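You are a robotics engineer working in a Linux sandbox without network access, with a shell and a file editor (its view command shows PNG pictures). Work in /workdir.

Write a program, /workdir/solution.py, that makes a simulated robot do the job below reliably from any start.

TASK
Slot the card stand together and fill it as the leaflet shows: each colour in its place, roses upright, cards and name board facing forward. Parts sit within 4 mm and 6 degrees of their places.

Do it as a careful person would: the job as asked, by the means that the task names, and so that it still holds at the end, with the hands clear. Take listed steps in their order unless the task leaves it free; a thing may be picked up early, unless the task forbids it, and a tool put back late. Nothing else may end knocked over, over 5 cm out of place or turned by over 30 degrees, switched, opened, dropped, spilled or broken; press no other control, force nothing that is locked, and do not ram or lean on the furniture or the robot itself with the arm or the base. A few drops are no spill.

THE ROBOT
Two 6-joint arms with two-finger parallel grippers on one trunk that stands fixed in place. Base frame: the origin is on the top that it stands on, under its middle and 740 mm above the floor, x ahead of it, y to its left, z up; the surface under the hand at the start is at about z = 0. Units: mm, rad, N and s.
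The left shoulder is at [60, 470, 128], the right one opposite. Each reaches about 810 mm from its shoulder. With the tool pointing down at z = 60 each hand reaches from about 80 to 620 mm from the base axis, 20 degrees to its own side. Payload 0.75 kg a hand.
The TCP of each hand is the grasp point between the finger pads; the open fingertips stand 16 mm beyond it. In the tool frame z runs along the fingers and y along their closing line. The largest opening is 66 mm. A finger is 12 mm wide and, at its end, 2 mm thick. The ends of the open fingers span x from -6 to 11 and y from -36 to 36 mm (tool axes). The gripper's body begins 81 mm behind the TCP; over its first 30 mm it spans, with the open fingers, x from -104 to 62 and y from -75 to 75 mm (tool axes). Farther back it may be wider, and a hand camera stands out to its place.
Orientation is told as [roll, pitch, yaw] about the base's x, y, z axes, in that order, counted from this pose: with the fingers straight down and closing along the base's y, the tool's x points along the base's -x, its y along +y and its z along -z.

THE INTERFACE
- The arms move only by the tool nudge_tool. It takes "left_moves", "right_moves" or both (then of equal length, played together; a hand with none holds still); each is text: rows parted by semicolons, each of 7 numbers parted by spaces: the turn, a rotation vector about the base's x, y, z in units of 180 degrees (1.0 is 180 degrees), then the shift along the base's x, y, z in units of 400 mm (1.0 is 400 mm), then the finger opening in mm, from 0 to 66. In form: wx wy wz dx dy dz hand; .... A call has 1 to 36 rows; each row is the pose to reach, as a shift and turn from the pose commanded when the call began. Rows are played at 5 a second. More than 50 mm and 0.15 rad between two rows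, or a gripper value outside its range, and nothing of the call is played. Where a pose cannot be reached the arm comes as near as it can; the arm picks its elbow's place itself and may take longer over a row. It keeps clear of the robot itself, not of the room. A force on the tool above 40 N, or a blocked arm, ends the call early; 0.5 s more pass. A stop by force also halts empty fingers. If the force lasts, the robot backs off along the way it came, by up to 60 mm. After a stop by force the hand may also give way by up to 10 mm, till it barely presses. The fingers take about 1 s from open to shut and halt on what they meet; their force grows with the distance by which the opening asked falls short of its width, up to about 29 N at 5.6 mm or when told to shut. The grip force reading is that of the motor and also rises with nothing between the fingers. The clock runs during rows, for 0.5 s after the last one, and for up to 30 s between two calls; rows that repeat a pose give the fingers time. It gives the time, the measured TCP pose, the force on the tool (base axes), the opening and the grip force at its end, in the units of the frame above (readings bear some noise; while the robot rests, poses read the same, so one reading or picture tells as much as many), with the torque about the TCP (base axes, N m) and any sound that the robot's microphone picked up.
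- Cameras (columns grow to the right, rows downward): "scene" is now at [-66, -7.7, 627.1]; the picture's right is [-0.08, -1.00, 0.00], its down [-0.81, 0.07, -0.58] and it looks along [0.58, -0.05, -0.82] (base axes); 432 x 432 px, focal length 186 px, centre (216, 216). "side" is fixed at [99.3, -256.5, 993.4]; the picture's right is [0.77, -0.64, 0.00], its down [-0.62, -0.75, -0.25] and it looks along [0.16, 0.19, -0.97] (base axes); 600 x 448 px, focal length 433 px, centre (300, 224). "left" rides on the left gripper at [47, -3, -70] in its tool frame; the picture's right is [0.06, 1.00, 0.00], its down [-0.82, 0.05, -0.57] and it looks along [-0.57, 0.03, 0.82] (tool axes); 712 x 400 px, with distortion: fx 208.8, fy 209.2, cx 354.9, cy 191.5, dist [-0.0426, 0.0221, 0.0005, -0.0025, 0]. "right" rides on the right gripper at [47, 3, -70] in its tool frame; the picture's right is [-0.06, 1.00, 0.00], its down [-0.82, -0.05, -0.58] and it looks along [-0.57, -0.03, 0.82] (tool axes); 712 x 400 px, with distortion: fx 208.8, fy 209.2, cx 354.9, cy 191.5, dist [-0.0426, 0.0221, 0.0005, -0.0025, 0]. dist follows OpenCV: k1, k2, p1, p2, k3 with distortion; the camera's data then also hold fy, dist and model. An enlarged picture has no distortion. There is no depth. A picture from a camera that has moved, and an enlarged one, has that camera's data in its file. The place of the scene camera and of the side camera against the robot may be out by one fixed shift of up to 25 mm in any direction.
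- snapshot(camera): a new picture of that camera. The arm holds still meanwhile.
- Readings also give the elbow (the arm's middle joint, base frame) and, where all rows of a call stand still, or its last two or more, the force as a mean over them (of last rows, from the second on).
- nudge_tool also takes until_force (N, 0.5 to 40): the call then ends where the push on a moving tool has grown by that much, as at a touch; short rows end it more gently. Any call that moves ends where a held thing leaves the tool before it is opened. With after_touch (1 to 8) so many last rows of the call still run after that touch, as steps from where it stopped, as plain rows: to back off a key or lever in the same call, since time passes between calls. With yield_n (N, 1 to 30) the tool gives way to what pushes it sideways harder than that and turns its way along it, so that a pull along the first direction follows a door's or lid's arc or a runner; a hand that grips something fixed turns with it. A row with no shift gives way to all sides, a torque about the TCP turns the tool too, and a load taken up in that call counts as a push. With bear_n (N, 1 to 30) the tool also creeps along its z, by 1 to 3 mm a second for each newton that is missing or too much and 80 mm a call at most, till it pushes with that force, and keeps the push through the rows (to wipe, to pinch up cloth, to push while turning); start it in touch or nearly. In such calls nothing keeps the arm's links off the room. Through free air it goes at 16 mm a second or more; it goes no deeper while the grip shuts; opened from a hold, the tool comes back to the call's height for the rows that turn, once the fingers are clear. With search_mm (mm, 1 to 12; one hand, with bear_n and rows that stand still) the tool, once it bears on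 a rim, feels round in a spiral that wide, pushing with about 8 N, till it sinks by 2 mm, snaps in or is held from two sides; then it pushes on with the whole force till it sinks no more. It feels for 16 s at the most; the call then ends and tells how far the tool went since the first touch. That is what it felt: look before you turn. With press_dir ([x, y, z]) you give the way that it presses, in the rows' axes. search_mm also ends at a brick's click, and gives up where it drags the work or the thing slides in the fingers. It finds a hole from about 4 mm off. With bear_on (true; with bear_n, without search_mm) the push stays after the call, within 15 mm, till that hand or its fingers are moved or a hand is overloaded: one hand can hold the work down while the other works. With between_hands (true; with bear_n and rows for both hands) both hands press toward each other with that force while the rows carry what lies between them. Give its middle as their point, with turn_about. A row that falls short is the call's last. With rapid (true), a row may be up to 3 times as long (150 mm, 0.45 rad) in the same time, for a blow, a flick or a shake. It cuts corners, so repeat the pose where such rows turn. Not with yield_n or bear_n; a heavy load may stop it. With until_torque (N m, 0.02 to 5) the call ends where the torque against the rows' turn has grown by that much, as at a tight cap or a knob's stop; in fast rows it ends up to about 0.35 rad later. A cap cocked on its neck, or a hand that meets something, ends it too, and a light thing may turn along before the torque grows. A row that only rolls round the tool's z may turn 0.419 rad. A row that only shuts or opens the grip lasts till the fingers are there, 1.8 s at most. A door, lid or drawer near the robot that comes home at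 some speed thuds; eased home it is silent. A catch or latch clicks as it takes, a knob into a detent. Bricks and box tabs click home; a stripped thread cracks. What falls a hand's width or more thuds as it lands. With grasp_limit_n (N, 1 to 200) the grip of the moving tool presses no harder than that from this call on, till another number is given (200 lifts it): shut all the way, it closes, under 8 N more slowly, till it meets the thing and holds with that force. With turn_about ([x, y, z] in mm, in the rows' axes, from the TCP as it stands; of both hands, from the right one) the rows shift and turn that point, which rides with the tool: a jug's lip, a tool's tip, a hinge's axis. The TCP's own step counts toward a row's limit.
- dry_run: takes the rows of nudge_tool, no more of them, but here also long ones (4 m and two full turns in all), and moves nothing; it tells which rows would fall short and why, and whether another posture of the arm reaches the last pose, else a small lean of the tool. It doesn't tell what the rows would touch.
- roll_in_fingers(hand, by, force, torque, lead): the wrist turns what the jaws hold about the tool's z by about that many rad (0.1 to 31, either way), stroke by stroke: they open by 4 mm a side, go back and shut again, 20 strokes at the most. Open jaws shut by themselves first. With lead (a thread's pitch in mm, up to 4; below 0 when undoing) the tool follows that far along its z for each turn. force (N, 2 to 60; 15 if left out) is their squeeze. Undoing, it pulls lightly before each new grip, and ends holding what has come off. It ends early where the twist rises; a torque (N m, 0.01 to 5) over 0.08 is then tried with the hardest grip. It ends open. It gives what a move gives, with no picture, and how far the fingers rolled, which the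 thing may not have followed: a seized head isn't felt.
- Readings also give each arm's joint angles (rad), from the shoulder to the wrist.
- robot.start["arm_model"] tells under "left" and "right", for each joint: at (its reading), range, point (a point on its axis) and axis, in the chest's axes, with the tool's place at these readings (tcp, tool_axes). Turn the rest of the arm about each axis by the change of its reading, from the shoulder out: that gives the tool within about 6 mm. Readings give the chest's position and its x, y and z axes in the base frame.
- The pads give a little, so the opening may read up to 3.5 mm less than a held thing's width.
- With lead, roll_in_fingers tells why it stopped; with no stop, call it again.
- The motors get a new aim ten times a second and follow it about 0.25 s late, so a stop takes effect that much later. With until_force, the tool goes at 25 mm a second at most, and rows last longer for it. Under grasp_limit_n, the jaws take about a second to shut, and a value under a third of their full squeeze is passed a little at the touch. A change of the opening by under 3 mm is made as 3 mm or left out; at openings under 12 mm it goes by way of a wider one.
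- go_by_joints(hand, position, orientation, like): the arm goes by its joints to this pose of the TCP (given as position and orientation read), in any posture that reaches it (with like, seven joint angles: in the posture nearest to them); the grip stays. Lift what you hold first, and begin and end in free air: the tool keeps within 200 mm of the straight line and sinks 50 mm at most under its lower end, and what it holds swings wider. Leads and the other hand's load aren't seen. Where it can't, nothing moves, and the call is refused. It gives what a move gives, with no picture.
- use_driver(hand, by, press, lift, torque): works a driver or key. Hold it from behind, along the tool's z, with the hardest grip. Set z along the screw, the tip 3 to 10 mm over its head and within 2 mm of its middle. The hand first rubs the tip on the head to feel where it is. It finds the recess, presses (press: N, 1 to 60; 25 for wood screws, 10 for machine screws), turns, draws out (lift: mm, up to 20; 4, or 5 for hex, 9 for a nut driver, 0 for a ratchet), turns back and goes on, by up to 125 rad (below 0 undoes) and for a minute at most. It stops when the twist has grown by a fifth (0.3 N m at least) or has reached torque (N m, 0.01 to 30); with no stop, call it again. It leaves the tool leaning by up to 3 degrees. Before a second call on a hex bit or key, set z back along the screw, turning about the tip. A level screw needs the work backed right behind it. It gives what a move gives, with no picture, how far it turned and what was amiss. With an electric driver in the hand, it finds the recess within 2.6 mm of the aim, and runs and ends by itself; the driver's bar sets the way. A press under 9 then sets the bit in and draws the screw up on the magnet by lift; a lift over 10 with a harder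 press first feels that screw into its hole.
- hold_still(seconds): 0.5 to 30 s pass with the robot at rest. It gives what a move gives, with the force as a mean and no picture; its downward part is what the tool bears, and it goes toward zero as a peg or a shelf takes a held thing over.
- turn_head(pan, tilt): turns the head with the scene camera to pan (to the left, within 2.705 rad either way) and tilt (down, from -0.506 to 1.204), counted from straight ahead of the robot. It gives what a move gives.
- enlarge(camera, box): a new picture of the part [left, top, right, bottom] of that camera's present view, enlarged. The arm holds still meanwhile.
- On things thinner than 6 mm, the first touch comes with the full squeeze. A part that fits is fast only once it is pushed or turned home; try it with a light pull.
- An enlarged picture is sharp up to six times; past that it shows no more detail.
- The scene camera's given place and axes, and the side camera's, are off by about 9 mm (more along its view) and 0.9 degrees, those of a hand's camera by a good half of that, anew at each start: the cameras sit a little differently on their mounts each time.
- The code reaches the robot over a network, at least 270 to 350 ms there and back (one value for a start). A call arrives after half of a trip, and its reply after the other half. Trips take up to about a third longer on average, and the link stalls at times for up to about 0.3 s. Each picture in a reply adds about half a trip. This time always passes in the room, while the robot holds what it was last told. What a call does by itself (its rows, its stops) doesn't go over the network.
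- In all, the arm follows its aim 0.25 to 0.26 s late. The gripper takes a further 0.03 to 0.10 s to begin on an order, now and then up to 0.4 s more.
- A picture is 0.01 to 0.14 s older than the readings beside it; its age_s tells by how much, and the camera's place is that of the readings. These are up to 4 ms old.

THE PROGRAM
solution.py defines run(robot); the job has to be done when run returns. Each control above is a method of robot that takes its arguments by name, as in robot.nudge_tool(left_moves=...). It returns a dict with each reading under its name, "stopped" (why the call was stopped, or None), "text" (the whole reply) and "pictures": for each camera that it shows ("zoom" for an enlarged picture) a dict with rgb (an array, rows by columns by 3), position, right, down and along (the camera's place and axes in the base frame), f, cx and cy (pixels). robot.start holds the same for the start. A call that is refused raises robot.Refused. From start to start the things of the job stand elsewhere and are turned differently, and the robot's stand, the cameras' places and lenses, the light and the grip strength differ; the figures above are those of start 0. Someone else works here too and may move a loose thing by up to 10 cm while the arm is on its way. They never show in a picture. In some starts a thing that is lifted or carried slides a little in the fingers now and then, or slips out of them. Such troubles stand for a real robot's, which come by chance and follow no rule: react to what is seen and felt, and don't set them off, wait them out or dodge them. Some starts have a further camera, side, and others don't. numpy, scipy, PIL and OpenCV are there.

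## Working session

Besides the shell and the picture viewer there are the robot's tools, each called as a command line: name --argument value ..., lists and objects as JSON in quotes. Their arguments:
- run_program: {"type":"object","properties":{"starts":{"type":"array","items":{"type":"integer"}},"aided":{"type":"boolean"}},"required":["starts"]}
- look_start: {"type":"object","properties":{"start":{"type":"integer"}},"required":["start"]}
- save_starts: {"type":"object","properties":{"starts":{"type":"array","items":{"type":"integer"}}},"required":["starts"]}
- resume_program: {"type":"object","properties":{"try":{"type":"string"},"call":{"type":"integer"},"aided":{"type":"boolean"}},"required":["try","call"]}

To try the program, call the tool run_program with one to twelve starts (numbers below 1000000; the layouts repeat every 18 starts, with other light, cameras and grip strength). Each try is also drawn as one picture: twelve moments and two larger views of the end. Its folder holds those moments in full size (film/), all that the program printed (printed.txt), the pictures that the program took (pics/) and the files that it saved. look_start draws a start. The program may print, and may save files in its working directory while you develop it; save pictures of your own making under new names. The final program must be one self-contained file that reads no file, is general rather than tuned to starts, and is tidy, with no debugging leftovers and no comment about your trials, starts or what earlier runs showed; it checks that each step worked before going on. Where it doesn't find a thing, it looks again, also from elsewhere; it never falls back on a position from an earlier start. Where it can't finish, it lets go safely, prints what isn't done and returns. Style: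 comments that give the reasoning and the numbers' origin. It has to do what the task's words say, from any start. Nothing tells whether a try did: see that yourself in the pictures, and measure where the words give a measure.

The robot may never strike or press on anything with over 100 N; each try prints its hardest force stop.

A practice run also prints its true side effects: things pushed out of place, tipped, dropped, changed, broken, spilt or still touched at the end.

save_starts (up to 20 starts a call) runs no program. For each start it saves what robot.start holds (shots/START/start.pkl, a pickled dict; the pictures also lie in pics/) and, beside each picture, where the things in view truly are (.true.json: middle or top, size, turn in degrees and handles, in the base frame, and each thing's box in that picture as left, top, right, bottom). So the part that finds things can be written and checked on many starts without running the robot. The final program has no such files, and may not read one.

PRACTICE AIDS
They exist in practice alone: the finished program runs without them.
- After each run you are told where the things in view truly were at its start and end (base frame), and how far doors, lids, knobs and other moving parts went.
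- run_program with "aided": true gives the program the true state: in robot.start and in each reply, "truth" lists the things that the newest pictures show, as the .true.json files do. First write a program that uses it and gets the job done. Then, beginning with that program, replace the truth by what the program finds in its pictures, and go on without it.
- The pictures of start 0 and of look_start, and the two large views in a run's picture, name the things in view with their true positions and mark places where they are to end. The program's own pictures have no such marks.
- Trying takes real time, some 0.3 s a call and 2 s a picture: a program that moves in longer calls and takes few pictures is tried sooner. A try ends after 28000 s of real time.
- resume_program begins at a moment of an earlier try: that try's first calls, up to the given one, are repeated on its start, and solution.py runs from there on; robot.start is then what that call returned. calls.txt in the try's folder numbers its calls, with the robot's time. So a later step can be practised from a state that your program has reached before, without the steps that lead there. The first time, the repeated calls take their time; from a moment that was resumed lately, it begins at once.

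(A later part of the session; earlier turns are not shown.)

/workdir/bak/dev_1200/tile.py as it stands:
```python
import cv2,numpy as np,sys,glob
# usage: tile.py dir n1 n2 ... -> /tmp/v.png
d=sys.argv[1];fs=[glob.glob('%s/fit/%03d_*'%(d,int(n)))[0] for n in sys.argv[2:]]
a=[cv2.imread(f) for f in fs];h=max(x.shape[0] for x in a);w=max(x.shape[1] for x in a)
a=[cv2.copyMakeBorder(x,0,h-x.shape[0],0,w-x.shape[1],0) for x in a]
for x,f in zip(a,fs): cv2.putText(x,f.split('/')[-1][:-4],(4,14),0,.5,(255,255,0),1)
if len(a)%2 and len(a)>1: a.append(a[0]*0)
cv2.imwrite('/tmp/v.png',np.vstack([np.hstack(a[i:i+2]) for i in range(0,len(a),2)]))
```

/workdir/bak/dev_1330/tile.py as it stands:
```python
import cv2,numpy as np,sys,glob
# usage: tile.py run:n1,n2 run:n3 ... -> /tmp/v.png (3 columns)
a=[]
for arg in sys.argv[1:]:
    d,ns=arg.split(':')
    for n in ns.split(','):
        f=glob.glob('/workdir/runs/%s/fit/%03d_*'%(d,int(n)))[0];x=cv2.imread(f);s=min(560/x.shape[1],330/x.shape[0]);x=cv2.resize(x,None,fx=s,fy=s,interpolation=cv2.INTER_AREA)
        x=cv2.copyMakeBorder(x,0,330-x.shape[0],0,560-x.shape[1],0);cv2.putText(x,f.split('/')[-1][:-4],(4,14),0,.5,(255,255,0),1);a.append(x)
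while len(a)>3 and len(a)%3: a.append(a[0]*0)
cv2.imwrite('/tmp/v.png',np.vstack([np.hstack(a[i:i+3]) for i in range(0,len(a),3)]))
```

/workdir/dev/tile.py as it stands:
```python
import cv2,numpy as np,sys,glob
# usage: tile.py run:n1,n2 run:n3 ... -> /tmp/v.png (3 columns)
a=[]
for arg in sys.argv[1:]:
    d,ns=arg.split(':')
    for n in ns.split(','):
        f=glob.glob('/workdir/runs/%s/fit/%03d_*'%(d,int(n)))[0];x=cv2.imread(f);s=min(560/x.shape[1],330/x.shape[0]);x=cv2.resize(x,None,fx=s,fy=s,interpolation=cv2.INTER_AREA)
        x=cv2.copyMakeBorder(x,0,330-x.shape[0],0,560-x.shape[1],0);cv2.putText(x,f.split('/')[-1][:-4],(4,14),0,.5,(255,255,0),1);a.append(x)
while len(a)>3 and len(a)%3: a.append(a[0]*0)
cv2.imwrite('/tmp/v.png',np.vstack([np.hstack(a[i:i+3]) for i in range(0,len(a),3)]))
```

run_program --starts '[36,40,41,52,53,55,56,60,62,63,64,65]'

```text
start 36: the program ran to its end; ended at 1068 s after 580 calls; force stops 0; side effects: none; picture: runs/020_start36/film.png
truly, at the start (base frame, mm): card stand base middle [277.0, -34.0, 10.0], turned -33.0 degrees; stepped side panel middle [539.0, 177.0, 64.0], turned 160.0 degrees; stepped side panel middle [580.0, 162.0, 64.0], turned 160.0 degrees; card ledge middle [160.0, -278.0, 15.0], turned -144.0 degrees; card ledge middle [299.0, -355.0, 15.0], turned -81.0 degrees; card ledge middle [376.0, -329.0, 15.0], turned -97.0 degrees; name board middle [440.0, -278.0, 21.0], turned -89.0 degrees; back rail middle [482.0, -278.0, 25.0], turned -89.0 degrees; greeting card middle [294.0, 184.0, 50.0], turned -93.0 degrees; greeting card middle [359.0, 289.0, 50.0], turned -93.0 degrees; greeting card middle [229.0, 187.0, 50.0], turned -93.0 degrees; greeting card middle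 [349.0, 181.0, 50.0], turned -93.0 degrees; greeting card middle [234.0, 295.0, 50.0], turned -93.0 degrees; greeting card middle [299.0, 292.0, 50.0], turned -93.0 degrees; wide slotted block middle [294.0, 238.0, 10.0], turned -93.0 degrees; short slotted block middle [559.0, 169.0, 8.0], turned -110.0 degrees
truly, at the end (base frame, mm): card stand base middle [276.0, -35.0, 10.0], turned -33.0 degrees; stepped side panel middle [334.0, -74.0, 65.0], turned 147.0 degrees; stepped side panel middle [217.0, 2.0, 65.0], turned 147.0 degrees; card ledge middle [277.0, -33.0, 68.0], turned -33.0 degrees; card ledge middle [259.0, -61.0, 98.0], turned -33.0 degrees; card ledge middle [295.0, -6.0, 38.0], turned -33.0 degrees; name board middle [307.0, 14.0, 36.0], turned 147.0 degrees; back rail middle [246.0, -82.0, 114.0], turned 147.0 degrees; greeting card middle [335.0, -33.0, 80.0], turned 147.0 degrees; greeting card middle [253.0, 22.0, 80.0], turned 147.0 degrees; greeting card middle [319.0, -60.0, 110.0], turned 148.0 degrees; greeting card middle [235.0, -6.0, 110.0], turned 147.0 degrees; greeting card middle [301.0, -87.0, 140.0], turned 147.0 degrees; greeting card middle [215.0, -35.0, 140.0], turned 147.0 degrees; long locking wedge middle [294.0, 485.0, 11.0], turned -90.0 degrees; long spacing bar middle [359.0, 445.0, 8.0], turned -88.0 degrees
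DONE

start 40: the program ran to its end; ended at 1005 s after 562 calls; force stops 0; side effects: none; picture: runs/020_start40/film.png
truly, at the start (base frame, mm): card stand base middle [255.0, 3.0, 10.0], turned 105.0 degrees; stepped side panel middle [465.0, 245.0, 64.0], turned 142.0 degrees; stepped side panel middle [499.0, 218.0, 64.0], turned 142.0 degrees; card ledge middle [106.0, -225.0, 15.0], turned 88.0 degrees; card ledge middle [269.0, -274.0, 15.0], turned -76.0 degrees; card ledge middle [365.0, -307.0, 15.0], turned -89.0 degrees; name board middle [419.0, -268.0, 21.0], turned -86.0 degrees; back rail middle [460.0, -265.0, 25.0], turned -86.0 degrees; greeting card middle [280.0, 237.0, 50.0], turned -104.0 degrees; greeting card middle [365.0, 327.0, 50.0], turned -104.0 degrees; greeting card middle [217.0, 253.0, 50.0], turned -104.0 degrees; greeting card middle [333.0, 223.0, 50.0], turned -104.0 degrees; greeting card middle [244.0, 358.0, 50.0], turned -104.0 degrees; greeting card middle [307.0, 342.0, 50.0], turned -104.0 degrees; wide slotted block middle [291.0, 290.0, 10.0], turned -104.0 degrees; short slotted block middle [482.0, 231.0, 8.0], turned -128.0 degrees
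truly, at the end (base frame, mm): card stand base middle [255.0, 3.0, 10.0], turned 105.0 degrees; stepped side panel middle [273.0, -64.0, 65.0], turned -75.0 degrees; stepped side panel middle [237.0, 71.0, 65.0], turned -75.0 degrees; card ledge middle [252.0, 3.0, 68.0], turned -75.0 degrees; card ledge middle [284.0, 11.0, 98.0], turned 105.0 degrees; card ledge middle [221.0, -6.0, 38.0], turned 105.0 degrees; name board middle [198.0, -12.0, 36.0], turned -75.0 degrees; back rail middle [308.0, 18.0, 114.0], turned -75.0 degrees; greeting card middle [206.0, 43.0, 80.0], turned -75.0 degrees; greeting card middle [233.0, -54.0, 80.0], turned -75.0 degrees; greeting card middle [237.0, 51.0, 110.0], turned -75.0 degrees; greeting card middle [265.0, -45.0, 110.0], turned -75.0 degrees; greeting card middle [271.0, 60.0, 140.0], turned -75.0 degrees; greeting card middle [296.0, -37.0, 140.0], turned -75.0 degrees; long locking wedge middle [294.0, 535.0, 11.0], turned -90.0 degrees; short locking wedge middle [294.0, 450.0, 11.0], turned -90.0 degrees
DONE

start 41: the program ran to its end; ended at 1205 s after 612 calls; force stops 0; side effects: none; picture: runs/020_start41/film.png
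truly, at the start (base frame, mm): card stand base middle [327.0, -105.0, 10.0], turned -91.0 degrees; stepped side panel middle [549.0, 110.0, 64.0], turned -177.0 degrees; stepped side panel middle [593.0, 112.0, 64.0], turned -177.0 degrees; card ledge middle [182.0, -252.0, 15.0], turned -88.0 degrees; card ledge middle [249.0, -372.0, 15.0], turned -100.0 degrees; card ledge middle [335.0, -360.0, 15.0], turned 82.0 degrees; name board middle [404.0, -379.0, 21.0], turned -95.0 degrees; back rail middle [446.0, -382.0, 25.0], turned -95.0 degrees; greeting card middle [255.0, 122.0, 50.0], turned -68.0 degrees; greeting card middle [270.0, 245.0, 50.0], turned -68.0 degrees; greeting card middle [194.0, 98.0, 50.0], turned -68.0 degrees; greeting card middle [306.0, 143.0, 50.0], turned -68.0 degrees; greeting card middle [154.0, 198.0, 50.0], turned -68.0 degrees; greeting card middle [214.0, 222.0, 50.0], turned -68.0 degrees; wide slotted block middle [232.0, 171.0, 10.0], turned -68.0 degrees; short slotted block middle [571.0, 111.0, 8.0], turned -87.0 degrees
truly, at the end (base frame, mm): card stand base middle [327.0, -105.0, 10.0], turned -91.0 degrees; stepped side panel middle [328.0, -35.0, 65.0], turned -91.0 degrees; stepped side panel middle [326.0, -175.0, 65.0], turned -91.0 degrees; card ledge middle [324.0, -105.0, 68.0], turned 89.0 degrees; card ledge middle [357.0, -106.0, 98.0], turned 89.0 degrees; card ledge middle [292.0, -104.0, 38.0], turned -91.0 degrees; name board middle [268.0, -104.0, 36.0], turned -91.0 degrees; back rail middle [382.0, -106.0, 114.0], turned -91.0 degrees; greeting card middle [291.0, -54.0, 80.0], turned -91.0 degrees; greeting card middle [290.0, -155.0, 80.0], turned -91.0 degrees; greeting card middle [326.0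, -56.0, 110.0], turned -91.0 degrees; greeting card middle [326.0, -156.0, 110.0], turned -91.0 degrees; greeting card middle [358.0, -55.0, 140.0], turned -91.0 degrees; greeting card middle [354.0, -156.0, 140.0], turned -91.0 degrees; long locking wedge middle [294.0, 435.0, 11.0], turned -90.0 degrees; letterpress chase middle [319.0, 600.0, 10.0], turned -90.0 degrees
DONE

start 52: the program ran to its end; ended at 154 s after 66 calls; force stops 0; side effects: none; picture: runs/020_start52/film.png
truly, at the start (base frame, mm): card stand base middle [224.0, -21.0, 10.0], turned -172.0 degrees; stepped side panel middle [456.0, 268.0, 64.0], turned 159.0 degrees; stepped side panel middle [497.0, 253.0, 64.0], turned 159.0 degrees; card ledge middle [250.0, -316.0, 15.0], turned 83.0 degrees; card ledge middle [321.0, -291.0, 15.0], turned -88.0 degrees; card ledge middle [368.0, -268.0, 15.0], turned -89.0 degrees; name board middle [415.0, -323.0, 21.0], turned -91.0 degrees; back rail middle [457.0, -324.0, 25.0], turned -91.0 degrees; greeting card middle [259.0, 212.0, 50.0], turned -66.0 degrees; greeting card middle [269.0, 335.0, 50.0], turned -66.0 degrees; greeting card middle [200.0, 185.0, 50.0], turned -66.0 degrees; greeting card middle [309.0, 234.0, 50.0], turned -66.0 degrees; greeting card middle [156.0, 283.0, 50.0], turned -66.0 degrees; greeting card middle [215.0, 310.0, 50.0], turned -66.0 degrees; low slotted block middle [436.0, -324.0, 7.0], turned -91.0 degrees; card stand leaflet middle [616.0, -192.0, 133.0], turned -88.0 degrees
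truly, at the end (base frame, mm): card stand base middle [224.0, -21.0, 10.0], turned -172.0 degrees; stepped side panel middle [456.0, 268.0, 64.0], turned 159.0 degrees; stepped side panel middle [497.0, 253.0, 64.0], turned 159.0 degrees; card ledge middle [250.0, -316.0, 15.0], turned 83.0 degrees; card ledge middle [321.0, -291.0, 15.0], turned -88.0 degrees; card ledge middle [368.0, -268.0, 15.0], turned -89.0 degrees; name board middle [415.0, -323.0, 21.0], turned -91.0 degrees; back rail middle [457.0, -324.0, 25.0], turned -91.0 degrees; greeting card middle [259.0, 212.0, 50.0], turned -66.0 degrees; greeting card middle [269.0, 335.0, 50.0], turned -66.0 degrees; greeting card middle [200.0, 185.0, 50.0], turned -66.0 degrees; greeting card middle [309.0, 234.0, 50.0], turned -66.0 degrees; greeting card middle [156.0, 283.0, 50.0], turned -66.0 degrees; greeting card middle [215.0, 310.0, 50.0], turned -66.0 degrees; short slotted block middle [476.0, 260.0, 8.0], turned -111.0 degrees; short spacing bar middle [463.0, 505.0, 8.0], turned -88.0 degrees
SETBACK left panel Failed('the panel is not where it was')
SETBACK left panel Failed('the panel is not where it was')
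SETBACK left panel Failed('the panel is not where it was')
CRASH Failed('the panel is not where it was')

start 53: the program ran to its end; ended at 1087 s after 595 calls; force stops 0; side effects: none; picture: runs/020_start53/film.png
truly, at the start (base frame, mm): card stand base middle [270.0, -33.0, 10.0], turned -14.0 degrees; stepped side panel middle [446.0, 215.0, 64.0], turned 175.0 degrees; stepped side panel middle [490.0, 211.0, 64.0], turned 175.0 degrees; card ledge middle [111.0, -291.0, 15.0], turned -9.0 degrees; card ledge middle [256.0, -282.0, 15.0], turned -95.0 degrees; card ledge middle [327.0, -297.0, 15.0], turned -90.0 degrees; name board middle [391.0, -314.0, 21.0], turned -75.0 degrees; back rail middle [431.0, -303.0, 25.0], turned -75.0 degrees; greeting card middle [246.0, 171.0, 50.0], turned -84.0 degrees; greeting card middle [295.0, 284.0, 50.0], turned -84.0 degrees; greeting card middle [181.0, 164.0, 50.0], turned -84.0 degrees; greeting card middle [301.0, 176.0, 50.0], turned -84.0 degrees; greeting card middle [170.0, 272.0, 50.0], turned -84.0 degrees; greeting card middle [235.0, 278.0, 50.0], turned -84.0 degrees; wide slotted block middle [238.0, 224.0, 10.0], turned -84.0 degrees; low slotted block middle [411.0, -308.0, 7.0], turned -75.0 degrees
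truly, at the end (base frame, mm): card stand base middle [270.0, -33.0, 10.0], turned -15.0 degrees; stepped side panel middle [338.0, -50.0, 65.0], turned -15.0 degrees; stepped side panel middle [203.0, -15.0, 65.0], turned -15.0 degrees; card ledge middle [278.0, -3.0, 98.0], turned -14.0 degrees; card ledge middle [270.0, -35.0, 68.0], turned 165.0 degrees; card ledge middle [261.0, -67.0, 38.0], turned -15.0 degrees; name board middle [255.0, -89.0, 36.0], turned -15.0 degrees; back rail middle [284.0, 21.0, 114.0], turned -15.0 degrees; greeting card middle [212.0, -54.0, 80.0], turned -15.0 degrees; greeting card middle [309.0, -78.0, 80.0], turned -15.0 degrees; greeting card middle [221.0, -24.0, 110.0], turned -15.0 degrees; greeting card middle [318.0, -47.0, 110.0], turned -15.0 degrees; greeting card middle [229.0, 7.0, 140.0], turned -14.0 degrees; greeting card middle [326.0, -13.0, 140.0], turned -14.0 degrees; long locking wedge middle [244.0, 485.0, 11.0], turned -90.0 degrees; long spacing bar middle [309.0, 445.0, 8.0], turned -88.0 degrees
DONE

start 55: the program ran to its end; ended at 1112 s after 603 calls; force stops 0; side effects: none; picture: runs/020_start55/film.png
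truly, at the start (base frame, mm): card stand base middle [369.0, -80.0, 10.0], turned -178.0 degrees; stepped side panel middle [508.0, 138.0, 64.0], turned -157.0 degrees; stepped side panel middle [548.0, 155.0, 64.0], turned -157.0 degrees; card ledge middle [198.0, -284.0, 15.0], turned -86.0 degrees; card ledge middle [291.0, -292.0, 15.0], turned -93.0 degrees; card ledge middle [359.0, -298.0, 15.0], turned -100.0 degrees; name board middle [425.0, -325.0, 21.0], turned -89.0 degrees; back rail middle [467.0, -324.0, 25.0], turned -89.0 degrees; greeting card middle [296.0, 128.0, 50.0], turned -81.0 degrees; greeting card middle [339.0, 244.0, 50.0], turned -81.0 degrees; greeting card middle [232.0, 119.0, 50.0], turned -81.0 degrees; greeting card middle [351.0, 137.0, 50.0], turned -81.0 degrees; greeting card middle [216.0, 225.0, 50.0], turned -81.0 degrees; greeting card middle [280.0, 235.0, 50.0], turned -81.0 degrees; wide slotted block middle [286.0, 181.0, 10.0], turned -81.0 degrees; low slotted block middle [446.0, -324.0, 7.0], turned -89.0 degrees
truly, at the end (base frame, mm): card stand base middle [369.0, -80.0, 10.0], turned -177.0 degrees; stepped side panel middle [299.0, -84.0, 65.0], turned -177.0 degrees; stepped side panel middle [438.0, -78.0, 65.0], turned -177.0 degrees; card ledge middle [368.0, -78.0, 68.0], turned 2.0 degrees; card ledge middle [370.0, -111.0, 98.0], turned 3.0 degrees; card ledge middle [367.0, -45.0, 38.0], turned 3.0 degrees; name board middle [366.0, -22.0, 36.0], turned -178.0 degrees; back rail middle [371.0, -136.0, 114.0], turned -177.0 degrees; greeting card middle [416.0, -43.0, 80.0], turned -177.0 degrees; greeting card middle [316.0, -46.0, 80.0], turned -178.0 degrees; greeting card middle [418.0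, -76.0, 110.0], turned -178.0 degrees; greeting card middle [318.0, -81.0, 110.0], turned -177.0 degrees; greeting card middle [419.0, -110.0, 140.0], turned -177.0 degrees; greeting card middle [319.0, -115.0, 140.0], turned -177.0 degrees; long locking wedge middle [294.0, 435.0, 11.0], turned -90.0 degrees; letterpress chase middle [319.0, 600.0, 10.0], turned -90.0 degrees
DONE

start 56: the program ran to its end; ended at 463 s after 249 calls; force stops 0; side effects: none; picture: runs/020_start56/film.png
truly, at the start (base frame, mm): card stand base middle [284.0, -82.0, 10.0], turned 7.0 degrees; stepped side panel middle [351.0, 136.0, 64.0], turned 179.0 degrees; stepped side panel middle [395.0, 135.0, 64.0], turned 179.0 degrees; card ledge middle [443.0, -75.0, 15.0], turned -95.0 degrees; card ledge middle [290.0, -314.0, 15.0], turned 110.0 degrees; card ledge middle [24.0, -200.0, 15.0], turned -33.0 degrees; name board middle [392.0, -366.0, 21.0], turned -73.0 degrees; back rail middle [432.0, -354.0, 25.0], turned -73.0 degrees; greeting card middle [231.0, 141.0, 50.0], turned -84.0 degrees; greeting card middle [280.0, 255.0, 50.0], turned -84.0 degrees; greeting card middle [167.0, 135.0, 50.0], turned -84.0 degrees; greeting card middle [286.0, 147.0, 50.0], turned -84.0 degrees; greeting card middle [156.0, 242.0, 50.0], turned -84.0 degrees; greeting card middle [221.0, 249.0, 50.0], turned -84.0 degrees; short slotted block middle [373.0, 136.0, 8.0], turned -91.0 degrees; wide slotted block middle [223.0, 195.0, 10.0], turned -84.0 degrees
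truly, at the end (base frame, mm): card stand base middle [283.0, -84.0, 10.0], turned 6.0 degrees; stepped side panel middle [271.0, -84.0, 22.0], turned -88.0 degrees; stepped side panel middle [351.0, -76.0, 65.0], turned -174.0 degrees; card ledge middle [443.0, -75.0, 15.0], turned -95.0 degrees; card ledge middle [290.0, -314.0, 15.0], turned 110.0 degrees; card ledge middle [24.0, -200.0, 15.0], turned -33.0 degrees; name board middle [390.0, -367.0, 21.0], turned -73.0 degrees; back rail middle [285.0, -139.0, 107.0], turned -174.0 degrees; greeting card middle [231.0, 141.0, 50.0], turned -84.0 degrees; greeting card middle [280.0, 255.0, 50.0], turned -84.0 degrees; greeting card middle [167.0, 135.0, 50.0], turned -84.0 degrees; greeting card middle [286.0, 147.0, 50.0], turned -84.0 degrees; greeting card middle [156.0, 242.0, 50.0], turned -84.0 degrees; greeting card middle [221.0, 249.0, 50.0], turned -84.0 degrees; short slotted block middle [370.0, 136.0, 8.0], turned -91.0 degrees; wide slotted block middle [223.0, 195.0, 10.0], turned -84.0 degrees
SETBACK back rail Failed('the back rail does not sit right')
SETBACK back rail Failed('the back rail and the stand are not seen where they should be')
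SETBACK back rail Failed('the back rail does not sit right')
CRASH Failed('the back rail does not sit right')

start 60: the program ran to its end; ended at 1053 s after 570 calls; force stops 0; side effects: none; picture: runs/020_start60/film.png
truly, at the start (base frame, mm): card stand base middle [205.0, -41.0, 10.0], turned -11.0 degrees; stepped side panel middle [507.0, 269.0, 64.0], turned 148.0 degrees; stepped side panel middle [545.0, 246.0, 64.0], turned 148.0 degrees; card ledge middle [161.0, -272.0, 15.0], turned 27.0 degrees; card ledge middle [290.0, -330.0, 15.0], turned 91.0 degrees; card ledge middle [357.0, -310.0, 15.0], turned -82.0 degrees; name board middle [430.0, -295.0, 21.0], turned -85.0 degrees; back rail middle [472.0, -291.0, 25.0], turned -85.0 degrees; greeting card middle [314.0, 235.0, 50.0], turned -60.0 degrees; greeting card middle [312.0, 359.0, 50.0], turned -60.0 degrees; greeting card middle [257.0, 203.0, 50.0], turned -60.0 degrees; greeting card middle [362.0, 263.0, 50.0], turned -60.0 degrees; greeting card middle [204.0, 297.0, 50.0], turned -60.0 degrees; greeting card middle [260.0, 329.0, 50.0], turned -60.0 degrees; wide slotted block middle [285.0, 281.0, 10.0], turned -60.0 degrees; short slotted block middle [526.0, 258.0, 8.0], turned -122.0 degrees
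truly, at the end (base frame, mm): card stand base middle [205.0, -38.0, 10.0], turned -11.0 degrees; stepped side panel middle [274.0, -51.0, 65.0], turned -11.0 degrees; stepped side panel middle [136.0, -25.0, 65.0], turned -11.0 degrees; card ledge middle [205.0, -40.0, 68.0], turned -11.0 degrees; card ledge middle [211.0, -8.0, 98.0], turned -11.0 degrees; card ledge middle [199.0, -73.0, 38.0], turned 169.0 degrees; name board middle [194.0, -96.0, 36.0], turned -11.0 degrees; back rail middle [216.0, 16.0, 114.0], turned -11.0 degrees; greeting card middle [149.0, -65.0, 80.0], turned -11.0 degrees; greeting card middle [247.0, -82.0, 80.0], turned -11.0 degrees; greeting card middle [156.0, -31.0, 110.0], turned -11.0 degrees; greeting card middle [255.0, -49.0, 110.0], turned -11.0 degrees; greeting card middle [162.0, -1.0, 140.0], turned -11.0 degrees; greeting card middle [260.0, -15.0, 140.0], turned -11.0 degrees; long locking wedge middle [294.0, 535.0, 11.0], turned -90.0 degrees; short locking wedge middle [294.0, 450.0, 11.0], turned -90.0 degrees
DONE

start 62: the program ran to its end; ended at 1105 s after 592 calls; force stops 0; side effects: none; picture: runs/020_start62/film.png
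truly, at the start (base frame, mm): card stand base middle [193.0, -51.0, 10.0], turned 4.0 degrees; stepped side panel middle [506.0, 192.0, 64.0], turned -165.0 degrees; stepped side panel middle [549.0, 203.0, 64.0], turned -165.0 degrees; card ledge middle [176.0, -271.0, 15.0], turned -14.0 degrees; card ledge middle [312.0, -265.0, 15.0], turned -90.0 degrees; card ledge middle [372.0, -322.0, 15.0], turned 86.0 degrees; name board middle [428.0, -265.0, 21.0], turned -90.0 degrees; back rail middle [470.0, -265.0, 25.0], turned -90.0 degrees; greeting card middle [217.0, 136.0, 50.0], turned -122.0 degrees; greeting card middle [325.0, 196.0, 50.0], turned -122.0 degrees; greeting card middle [162.0, 170.0, 50.0], turned -122.0 degrees; greeting card middle [264.0, 107.0, 50.0], turned -122.0 degrees; greeting card middle [219.0, 262.0, 50.0], turned -122.0 degrees; greeting card middle [274.0, 228.0, 50.0], turned -122.0 degrees; wide slotted block middle [244.0, 183.0, 10.0], turned -122.0 degrees; short slotted block middle [528.0, 198.0, 8.0], turned -75.0 degrees
truly, at the end (base frame, mm): card stand base middle [193.0, -51.0, 10.0], turned 4.0 degrees; stepped side panel middle [123.0, -56.0, 65.0], turned -176.0 degrees; stepped side panel middle [263.0, -47.0, 65.0], turned -176.0 degrees; card ledge middle [193.0, -49.0, 68.0], turned 4.0 degrees; card ledge middle [195.0, -81.0, 98.0], turned 4.0 degrees; card ledge middle [191.0, -15.0, 38.0], turned -176.0 degrees; name board middle [189.0, 7.0, 36.0], turned -176.0 degrees; back rail middle [197.0, -106.0, 114.0], turned -176.0 degrees; greeting card middle [242.0, -14.0, 80.0], turned -176.0 degrees; greeting card middle [142.0, -21.0, 80.0], turned -176.0 degrees; greeting card middle [243.0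, -46.0, 110.0], turned -176.0 degrees; greeting card middle [143.0, -52.0, 110.0], turned -176.0 degrees; greeting card middle [244.0, -76.0, 140.0], turned -176.0 degrees; greeting card middle [145.0, -85.0, 140.0], turned -177.0 degrees; long locking wedge middle [294.0, 535.0, 11.0], turned -90.0 degrees; short locking wedge middle [294.0, 450.0, 11.0], turned -90.0 degrees
DONE

start 63: the program ran to its end; ended at 1115 s after 640 calls; force stops 0; side effects: none; picture: runs/020_start63/film.png
truly, at the start (base frame, mm): card stand base middle [274.0, -32.0, 10.0], turned 175.0 degrees; stepped side panel middle [525.0, 195.0, 64.0], turned -166.0 degrees; stepped side panel middle [568.0, 206.0, 64.0], turned -166.0 degrees; card ledge middle [127.0, -243.0, 15.0], turned 90.0 degrees; card ledge middle [298.0, -276.0, 15.0], turned -84.0 degrees; card ledge middle [387.0, -264.0, 15.0], turned -84.0 degrees; name board middle [448.0, -272.0, 21.0], turned -83.0 degrees; back rail middle [490.0, -266.0, 25.0], turned -83.0 degrees; greeting card middle [246.0, 208.0, 50.0], turned -63.0 degrees; greeting card middle [252.0, 332.0, 50.0], turned -63.0 degrees; greeting card middle [188.0, 179.0, 50.0], turned -63.0 degrees; greeting card middle [296.0, 233.0, 50.0], turned -63.0 degrees; greeting card middle [140.0, 276.0, 50.0], turned -63.0 degrees; greeting card middle [198.0, 305.0, 50.0], turned -63.0 degrees; low slotted block middle [469.0, -269.0, 7.0], turned -83.0 degrees; wide slotted block middle [220.0, 255.0, 10.0], turned -63.0 degrees
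truly, at the end (base frame, mm): card stand base middle [274.0, -32.0, 10.0], turned 175.0 degrees; stepped side panel middle [343.0, -39.0, 65.0], turned 175.0 degrees; stepped side panel middle [204.0, -27.0, 65.0], turned 175.0 degrees; card ledge middle [274.0, -30.0, 68.0], turned 175.0 degrees; card ledge middle [271.0, -63.0, 98.0], turned -5.0 degrees; card ledge middle [277.0, 3.0, 38.0], turned -5.0 degrees; name board middle [278.0, 26.0, 36.0], turned 175.0 degrees; back rail middle [269.0, -88.0, 114.0], turned 175.0 degrees; greeting card middle [327.0, -4.0, 80.0], turned 175.0 degrees; greeting card middle [228.0, 7.0, 80.0], turned 175.0 degrees; greeting card middle [324.0, -36.0, 110.0], turned 175.0 degrees; greeting card middle [224.0, -27.0, 110.0], turned 175.0 degrees; greeting card middle [321.0, -69.0, 140.0], turned 175.0 degrees; greeting card middle [222.0, -57.0, 140.0], turned 175.0 degrees; long locking wedge middle [294.0, 535.0, 11.0], turned -90.0 degrees; short locking wedge middle [294.0, 450.0, 11.0], turned -90.0 degrees
DONE

start 64: the program ran to its end; ended at 1086 s after 595 calls; force stops 0; side effects: none; picture: runs/020_start64/film.png
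truly, at the start (base frame, mm): card stand base middle [338.0, -60.0, 10.0], turned 167.0 degrees; stepped side panel middle [469.0, 151.0, 64.0], turned -170.0 degrees; stepped side panel middle [512.0, 158.0, 64.0], turned -170.0 degrees; card ledge middle [220.0, -332.0, 15.0], turned -88.0 degrees; card ledge middle [28.0, -202.0, 15.0], turned -102.0 degrees; card ledge middle [284.0, -316.0, 15.0], turned -86.0 degrees; name board middle [376.0, -344.0, 21.0], turned -108.0 degrees; back rail middle [416.0, -357.0, 25.0], turned -108.0 degrees; greeting card middle [257.0, 150.0, 50.0], turned -95.0 degrees; greeting card middle [326.0, 252.0, 50.0], turned -95.0 degrees; greeting card middle [193.0, 155.0, 50.0], turned -95.0 degrees; greeting card middle [312.0, 145.0, 50.0], turned -95.0 degrees; greeting card middle [202.0, 263.0, 50.0], turned -95.0 degrees; greeting card middle [267.0, 257.0, 50.0], turned -95.0 degrees; card stand leaflet middle [581.0, -190.0, 133.0], turned -91.0 degrees; wide slotted block middle [260.0, 204.0, 10.0], turned -95.0 degrees
truly, at the end (base frame, mm): card stand base middle [337.0, -60.0, 10.0], turned 166.0 degrees; stepped side panel middle [405.0, -77.0, 65.0], turned 167.0 degrees; stepped side panel middle [269.0, -44.0, 65.0], turned 166.0 degrees; card ledge middle [345.0, -26.0, 38.0], turned -14.0 degrees; card ledge middle [330.0, -90.0, 98.0], turned -14.0 degrees; card ledge middle [338.0, -58.0, 68.0], turned -14.0 degrees; name board middle [351.0, -4.0, 36.0], turned 166.0 degrees; back rail middle [325.0, -114.0, 114.0], turned 167.0 degrees; greeting card middle [394.0, -39.0, 80.0], turned 166.0 degrees; greeting card middle [297.0, -15.0, 80.0], turned 166.0 degrees; greeting card middle [385.0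, -71.0, 110.0], turned 166.0 degrees; greeting card middle [288.0, -48.0, 110.0], turned 166.0 degrees; greeting card middle [378.0, -102.0, 140.0], turned 166.0 degrees; greeting card middle [281.0, -77.0, 140.0], turned 166.0 degrees; long locking wedge middle [244.0, 485.0, 11.0], turned -90.0 degrees; long spacing bar middle [309.0, 445.0, 8.0], turned -88.0 degrees
DONE

start 65: the program ran to its end; ended at 1148 s after 645 calls; force stops 0; side effects: none; picture: runs/020_start65/film.png
truly, at the start (base frame, mm): card stand base middle [236.0, -2.0, 10.0], turned -155.0 degrees; stepped side panel middle [385.0, 268.0, 64.0], turned -179.0 degrees; stepped side panel middle [429.0, 269.0, 64.0], turned -179.0 degrees; card ledge middle [135.0, -276.0, 15.0], turned -87.0 degrees; card ledge middle [192.0, -244.0, 15.0], turned -94.0 degrees; card ledge middle [280.0, -298.0, 15.0], turned -84.0 degrees; name board middle [380.0, -292.0, 21.0], turned -101.0 degrees; back rail middle [421.0, -300.0, 25.0], turned -101.0 degrees; greeting card middle [268.0, 216.0, 50.0], turned -78.0 degrees; greeting card middle [305.0, 334.0, 50.0], turned -78.0 degrees; greeting card middle [205.0, 203.0, 50.0], turned -78.0 degrees; greeting card middle [322.0, 228.0, 50.0], turned -78.0 degrees; greeting card middle [183.0, 309.0, 50.0], turned -78.0 degrees; greeting card middle [246.0, 322.0, 50.0], turned -78.0 degrees; wide slotted block middle [255.0, 269.0, 10.0], turned -78.0 degrees; short slotted block middle [407.0, 269.0, 8.0], turned -89.0 degrees
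truly, at the end (base frame, mm): card stand base middle [237.0, -3.0, 10.0], turned -155.0 degrees; stepped side panel middle [173.0, -32.0, 65.0], turned -155.0 degrees; stepped side panel middle [300.0, 26.0, 65.0], turned -155.0 degrees; card ledge middle [235.0, -1.0, 68.0], turned 25.0 degrees; card ledge middle [249.0, -31.0, 98.0], turned 25.0 degrees; card ledge middle [221.0, 29.0, 38.0], turned 25.0 degrees; name board middle [212.0, 50.0, 36.0], turned -155.0 degrees; back rail middle [260.0, -53.0, 114.0], turned -155.0 degrees; greeting card middle [268.0, 50.0, 80.0], turned -155.0 degrees; greeting card middle [175.0, 9.0, 80.0], turned -155.0 degrees; greeting card middle [282.0, 20.0, 110.0], turned -155.0 degrees; greeting card middle [189.0, -21.0, 110.0], turned -155.0 degrees; greeting card middle [294.0, -9.0, 140.0], turned -155.0 degrees; greeting card middle [205.0, -52.0, 140.0], turned -155.0 degrees; long spacing bar middle [309.0, 495.0, 8.0], turned -88.0 degrees; long locking wedge middle [244.0, 535.0, 11.0], turned -90.0 degrees
SETBACK front ledge Failed('the ledge is not where it was')
DONE
```

```bash
cd /workdir/runs; grep -E "=====|SETBACK| fit |moved|grasp miss|PLACED|width|in hand|try panel" 020_start52/log.txt | cut -c1-250 | tail -32; n=$(grep -n "===== left panel" 020_start56/log.txt | head -1 | cut -d: -f1); tail -n +$n 020_start56/log.txt | grep -E "=====|SETBACK|PLACED|CAUGHT|misses|STOP|  end|push" | cut -c1-200 | head -40
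```

```text
  try panel block [492. 252.] 156 -> [493.45 249.91 158.08] 0.96
 fit 1 fingers finger 0.11/12 finger 0.52/12
 fit 3 cal base 0.99/41 card b 0.94/55 panel  1.00/12 board  1.00/1 panel 0.82/17 panel 0.95/11 green 0.88/24 pink 0.91/24 blue 0.88/25 yellow 0.64/25 red 0.19/18 purple 0.93/18 name b 0.60/2 back r 0.75/6 finger 0.06/24 finger 0.47/24
 fit 4 fingers finger 0.06/12 finger 0.44/12
 fit 6 cal base 1.00/50 card b 0.95/85 panel  0.90/37 board  1.00/2 panel 1.00/11 panel 0.70/31 green 0.94/22 pink 0.91/24 blue 0.90/30 yellow 0.61/26 red 0.51/25 purple 0.87/25 name b 1.00/3 back r 1.00/6 ledge 1.00/1 finger 0.07/21 finger 0.47/24
 fit 7 fingers finger 0.08/11 finger 0.45/11
 fit 9 cal base 0.95/73 board  0.55/11 name b 0.95/10 back r 0.86/7 ledge 1.00/21 ledge 0.90/22 ledge 1.00/23 finger 0.06/17 finger 0.39/20
 fit 10 fingers finger 0.69/12 finger 0.68/12
 fit 12 cal base 0.85/20 panel  0.83/17 board  1.00/36 panel 0.69/17 name b 0.94/37 back r 0.94/40 ledge 0.85/64 ledge 0.99/80 ledge 0.83/80 finger 0.72/24 finger 0.71/24
 fit 13 fingers finger 0.69/12 finger 0.68/12
 fit 15 cal base 0.89/43 card b 0.80/14 board  1.00/33 blue 1.00/1 purple 1.00/1 name b 0.98/43 back r 0.91/50 ledge 0.87/67 ledge 0.97/86 ledge 0.99/93 finger 0.68/21 finger 0.67/21
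 fit 16 fingers finger 0.60/11 finger 0.68/12
 fit 18 cal base 1.00/76 card b 0.90/26 panel  0.89/17 panel 1.00/5 panel 1.00/9 green 1.00/12 pink 1.00/13 blue 0.88/13 yellow 0.57/9 red 1.00/10 purple 0.74/11 ledge 1.00/1 finger 0.63/20 finger 0.67/21
===== left panel l 0.6 20/62/-10 27.383342692
 fit 20 pre rank0 panel 0.46/118 panel  0.39/23 panel 0.24/131
SETBACK Failed('the panel is not where it was')
  try panel block [473. 265.] 158 -> [473.48 265.28 158.76] 0.96
===== left panel l 0.6 20/62/-10 38.178552361
 fit 22 pre rank0 panel 0.50/118 panel  0.36/23 panel 0.23/129
SETBACK Failed('the panel is not where it was')
  try panel block [473. 265.] 158 -> [473.42 265.26 158.76] 0.96
===== left panel l 0.6 20/62/-10 49.515827978
 fit 24 pre rank0 panel 0.47/117 panel  0.26/30 panel 0.22/118
SETBACK Failed('the panel is not where it was')
===== left panel l 1.1 20/62/-30 27.529534744
  misses [ 0.94  0.05 34.93  2.04  0.03 32.62] tilt [-0.95 -0.32 -0.45] in hand [-0.37  0.01  0.01 -0.13  0.4  -0.09] base [ 284.16  -85.73 -173.74] F [-2.5  5.4 -0.6] 5.1
  misses [-0.64 -0.02 24.98 -1.37 -0.02 25.44] tilt [ 0.19 -0.12  0.3 ] in hand [-0.29  0.01  0.09 -0.12  0.42 -0.07] base [ 284.12  -85.75 -173.75] F [0.6 1.1 1.8] 5.1
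  misses [-0.14  0.31  9.1  -0.3   0.31  8.76] tilt [-0.14  0.15  0.07] in hand [-0.24  0.02 -0.01 -0.24  0.61 -0.22] base [ 284.07  -85.78 -173.75] F [ 0.4 -0.5  1.9] 5.1
  end [ 0.04  0.94  2.61 -0.36  0.94  2.41]
PLACED left panel attempts 1 [-0.28  0.82  0.65 -0.27  0.03  0.02] (np.float64(0.7082728301757355), np.float64(227.17142857142855))
===== right panel l 0.8 20/62/-20 31.706928313
  misses [ 0.99 -1.07 33.5   1.92 -1.07 32.24] tilt [-0.52 -0.26 -0.38] in hand [ 1.04 -0.05 -0.3  -0.09 -0.16 -0.04] base [ 284.09  -85.32 -173.69] F [-2.1  8.2 -2. ] 5.1
  misses [-0.29  0.79 23.47  0.31  0.79 23.6 ] tilt [ 0.06  0.03 -0.25] in hand [ 1.12 -0.02 -0.24 -0.11 -0.19 -0.06] base [ 284.04  -85.32 -173.71] F [ 0.7 -2.5  2. ] 5.1
  misses [ 0.13 -0.25 10.39  0.06 -0.25  9.71] tilt [-0.28  0.05  0.03] in hand [ 1.    0.01 -0.09 -0.21  0.03 -0.09] base [ 284.33  -85.43 -173.71] F [ 1.  -2.5  2.2] 5.1
  end [ 0.25  0.59  2.76 -0.06  0.59  2.39]
PLACED right panel attempts 1 [-0.02  0.24  0.3  -0.3   0.18  0.27] (np.float64(0.7347226906864398), np.float64(234.87142857142857))
===== back rail r 0.0 0/26/0 37.227655492
  misses [-1.66 -1.34 55.3  -1.73 -1.35 50.92] tilt [ 0.08  1.8  -0.  ] in hand [ 2.25 -0.22  1.52 -0.05 -1.56 -0.1 ] base [ 284.28  -85.73 -173.75] F [-2.5 -2.3 -0.8] 4.8
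  misses [-0.82 -1.09 43.23 -0.82 -0.98 43.2 ] tilt [0.18 0.01 0.05] in hand [ 2.19 -0.14  1.18  0.15 -1.56 -0.13] base [ 284.31  -85.9  -173.8 ] F [1.3 0.2 2.5] 4.8
  misses [ 0.15  0.9  26.72  0.15  1.54 26.51] tilt [0.18 0.09 0.26] in hand [ 2.27 -0.15  1.15  0.25 -1.58 -0.15] base [ 284.25  -85.82 -173.83] F [0.1 0.  2.1] 4.8
  misses [ 0.62 -0.11  7.57  0.33  1.51 16.42] tilt [-0.08 -3.63  0.66] in hand [ 2.76 -0.17  0.97  0.35  2.36 -0.29] base [ 284.06  -85.75 -173.9 ] F [1.3 0.8 6.4] 4.8
 CAUGHT back rail 14
  misses [ 1.12 -0.1  46.2   1.11 -0.45 45.44] tilt [ 0.02  0.31 -0.14] in hand [ 2.6  -0.21  1.05  0.11  2.15 -0.17] base [ 284.32  -85.79 -173.77] F [2.2 4.3 0.7] 4.8
  misses [-1.08  0.33 25.69 -1.08 -0.2  25.45] tilt [ 0.21  0.1  -0.22] in hand [ 2.39 -0.22  1.04  0.26  2.09 -0.17] base [ 284.2   -85.75 -173.78] F [ 0.3 -0.3  2.7] 4.8
  misses [-0.54  0.15 10.42 -0.54  0.65 10.27] tilt [0.26 0.06 0.2 ] in hand [ 2.47 -0.2   0.85  0.34  2.12 -0.22] base [ 284.17  -85.73 -173.82] F [0.5 0.7 1.7] 4.8
  end [-0.38 -0.09  1.6  -0.38  0.28  1.66]
PLACED back rail attempts 2 [ 1.31  1.24 -6.12  0.39  5.54 -0.09] (np.float64(0.837641761174116), np.float64(54.50909090909091))
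SETBACK Failed('the back rail does not sit right')
===== back rail r 0.0 0/26/0 59.348842725
  misses [ 2.   -2.13 56.5   1.94 -1.88 60.52] tilt [ 0.54 -1.65  0.11] in hand [ 0.34  0.17 -2.53  0.51  1.38  0.28] base [ 284.16  -87.37 -174.01] F [-2.1 -2.7 -0.8] 4.8
SETBACK Failed('the back rail and the stand are not seen where they should be')
===== back rail r 0.0 0/26/0 77.782232998
  misses [ 1.63 -0.65 49.78  1.63 -1.48 50.12] tilt [ 0.24 -0.14 -0.34] in hand [0.15 0.03 2.4  0.21 0.05 0.05] base [ 283.74  -87.3  -174.48] F [ 0.  -0.5  0.5] 4.8
  misses [ 0.7   0.03 42.28  0.69  1.28 42.46] tilt [ 0.01 -0.07  0.51] in hand [ 0.08  0.11  2.11  0.23  0.01 -0.  ] base [ 283.73  -87.25 -174.54] F [0.5 0.5 2.2] 4.8
  misses [ 0.14 -0.19 26.22  0.14 -0.43 26.  ] tilt [ 0.09  0.09 -0.1 ] in hand [-0.08  0.11  2.13  0.32 -0.01  0.01] base [ 283.63  -87.35 -174.5 ] F [0.2 0.5 1.5] 4.8
  misses [0.73 0.07 9.88 0.73 0.71 9.84] tilt [0.11 0.02 0.26] in hand [ 0.39  0.11  2.07  0.4   0.06 -0.  ] base [ 283.64  -87.28 -174.67] F [-1.   0.1  2.4] 4.8
  end [ 1.24 -0.14  1.16  1.24  0.62  1.39]
PLACED back rail attempts 1 [ 1.26  0.88 -6.04  0.65  5.59  0.15] (np.float64(0.8811239193083573), np.float64(56.78181818181818))
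SETBACK Failed('the back rail does not sit right')
```

```bash
cd /workdir; ls runs/020_start56/fit | sed -n 55,100p | tr '\n' ' '; python3 dev/tile.py 020_start52:1,2,3,5,8,19
```

```text
055_done_left.jpg 056_done_scene.jpg 057_pre_right.jpg 058_pre_right.jpg 059_close_right.jpg 060_close_right.jpg 061_at_right.jpg 062_at_right.jpg 063_held_right.jpg 064_above_left.jpg 065_above_right.jpg 066_above_scene.jpg 067_near_left.jpg 068_near_right.jpg 069_near_scene.jpg 070_gate30_left.jpg 071_gate30_right.jpg 072_gate30_scene.jpg 073_gate14_left.jpg 074_gate14_right.jpg 075_gate14_scene.jpg 076_near_left.jpg 077_near_right.jpg 078_near_scene.jpg 079_gate30_left.jpg 080_gate30_right.jpg 081_gate30_scene.jpg 082_gate14_left.jpg 083_gate14_right.jpg 084_gate14_scene.jpg 085_done_left.jpg 086_done_right.jpg 087_done_scene.jpg 088_pre_right.jpg 089_pre_right.jpg 090_close_right.jpg 091_close_right.jpg 092_at_right.jpg 093_at_right.jpg 094_held_right.jpg 095_above_left.jpg 096_above_right.jpg 097_above_scene.jpg 098_above_left.jpg 099_above_right.jpg 100_above_scene.jpg 
```

View /tmp/v.png

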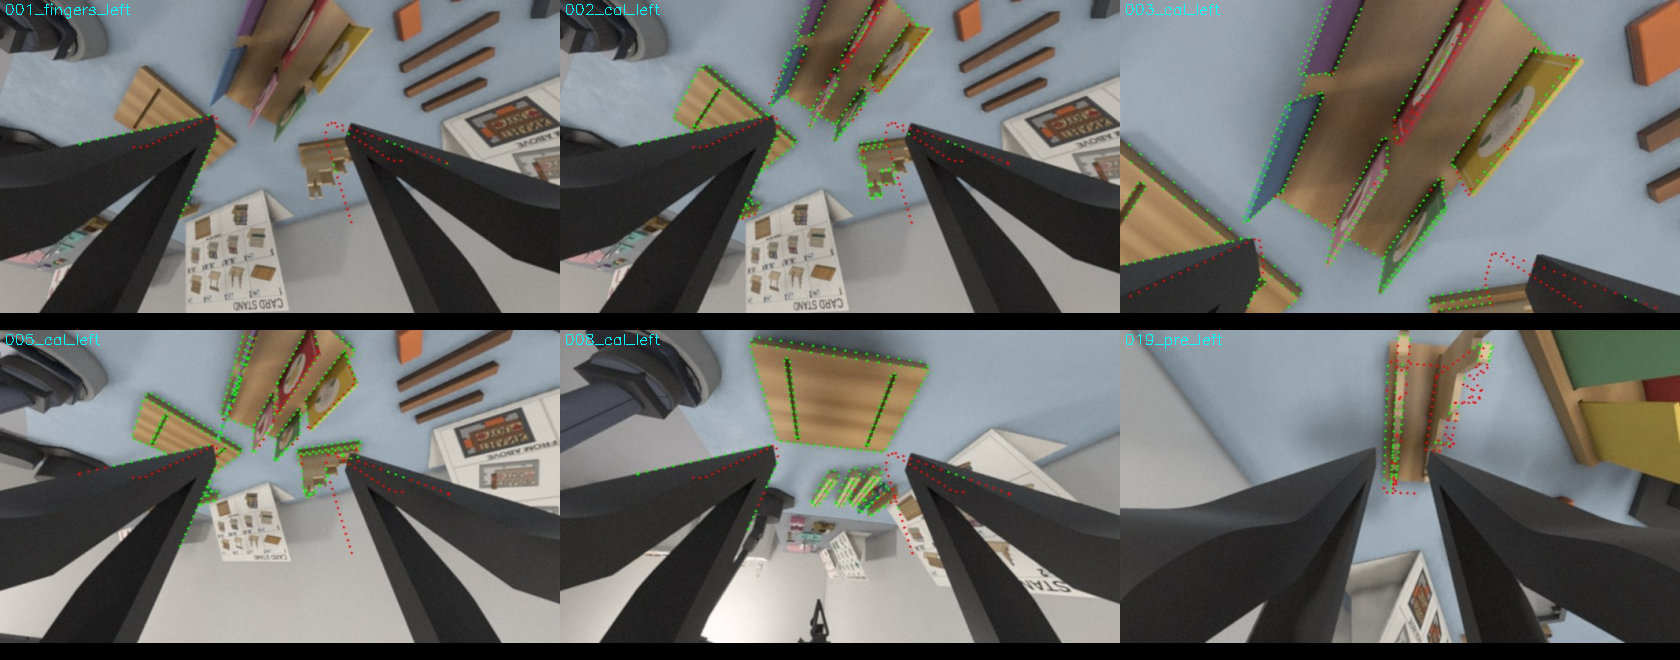

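```bash
cd /workdir; python3 dev/tile.py 020_start56:73,75,76,78,82,84,85,86,87; grep -E "fit (7[0-9]|8[0-9]) " runs/020_start56/log.txt | cut -c1-200
```

```text
 fit 72 gate30 rank0 back r 0.81/77 base 0.89/18 panel 0.86/139 panel 0.80/82
 fit 75 gate14 rank0 back r 0.80/49 base 0.85/16 panel 0.90/117 panel 0.84/75
 fit 78 near rank0 back r 0.82/75 base 0.94/16 panel 0.88/147 panel 0.03/90
 fit 81 gate30 rank0 back r 0.74/72 base 0.98/15 panel 0.88/138 panel 0.06/80
 fit 84 gate14 rank0 back r 0.74/48 base 1.00/13 panel 0.89/118 panel 0.05/79
 fit 87 done rank0 back r 0.84/54 base 0.84/17 panel 0.90/144 panel 0.08/94
 fit 89 pre rank0 back r 0.67/30 base 0.77/22 panel 0.93/91 panel 0.03/34
```

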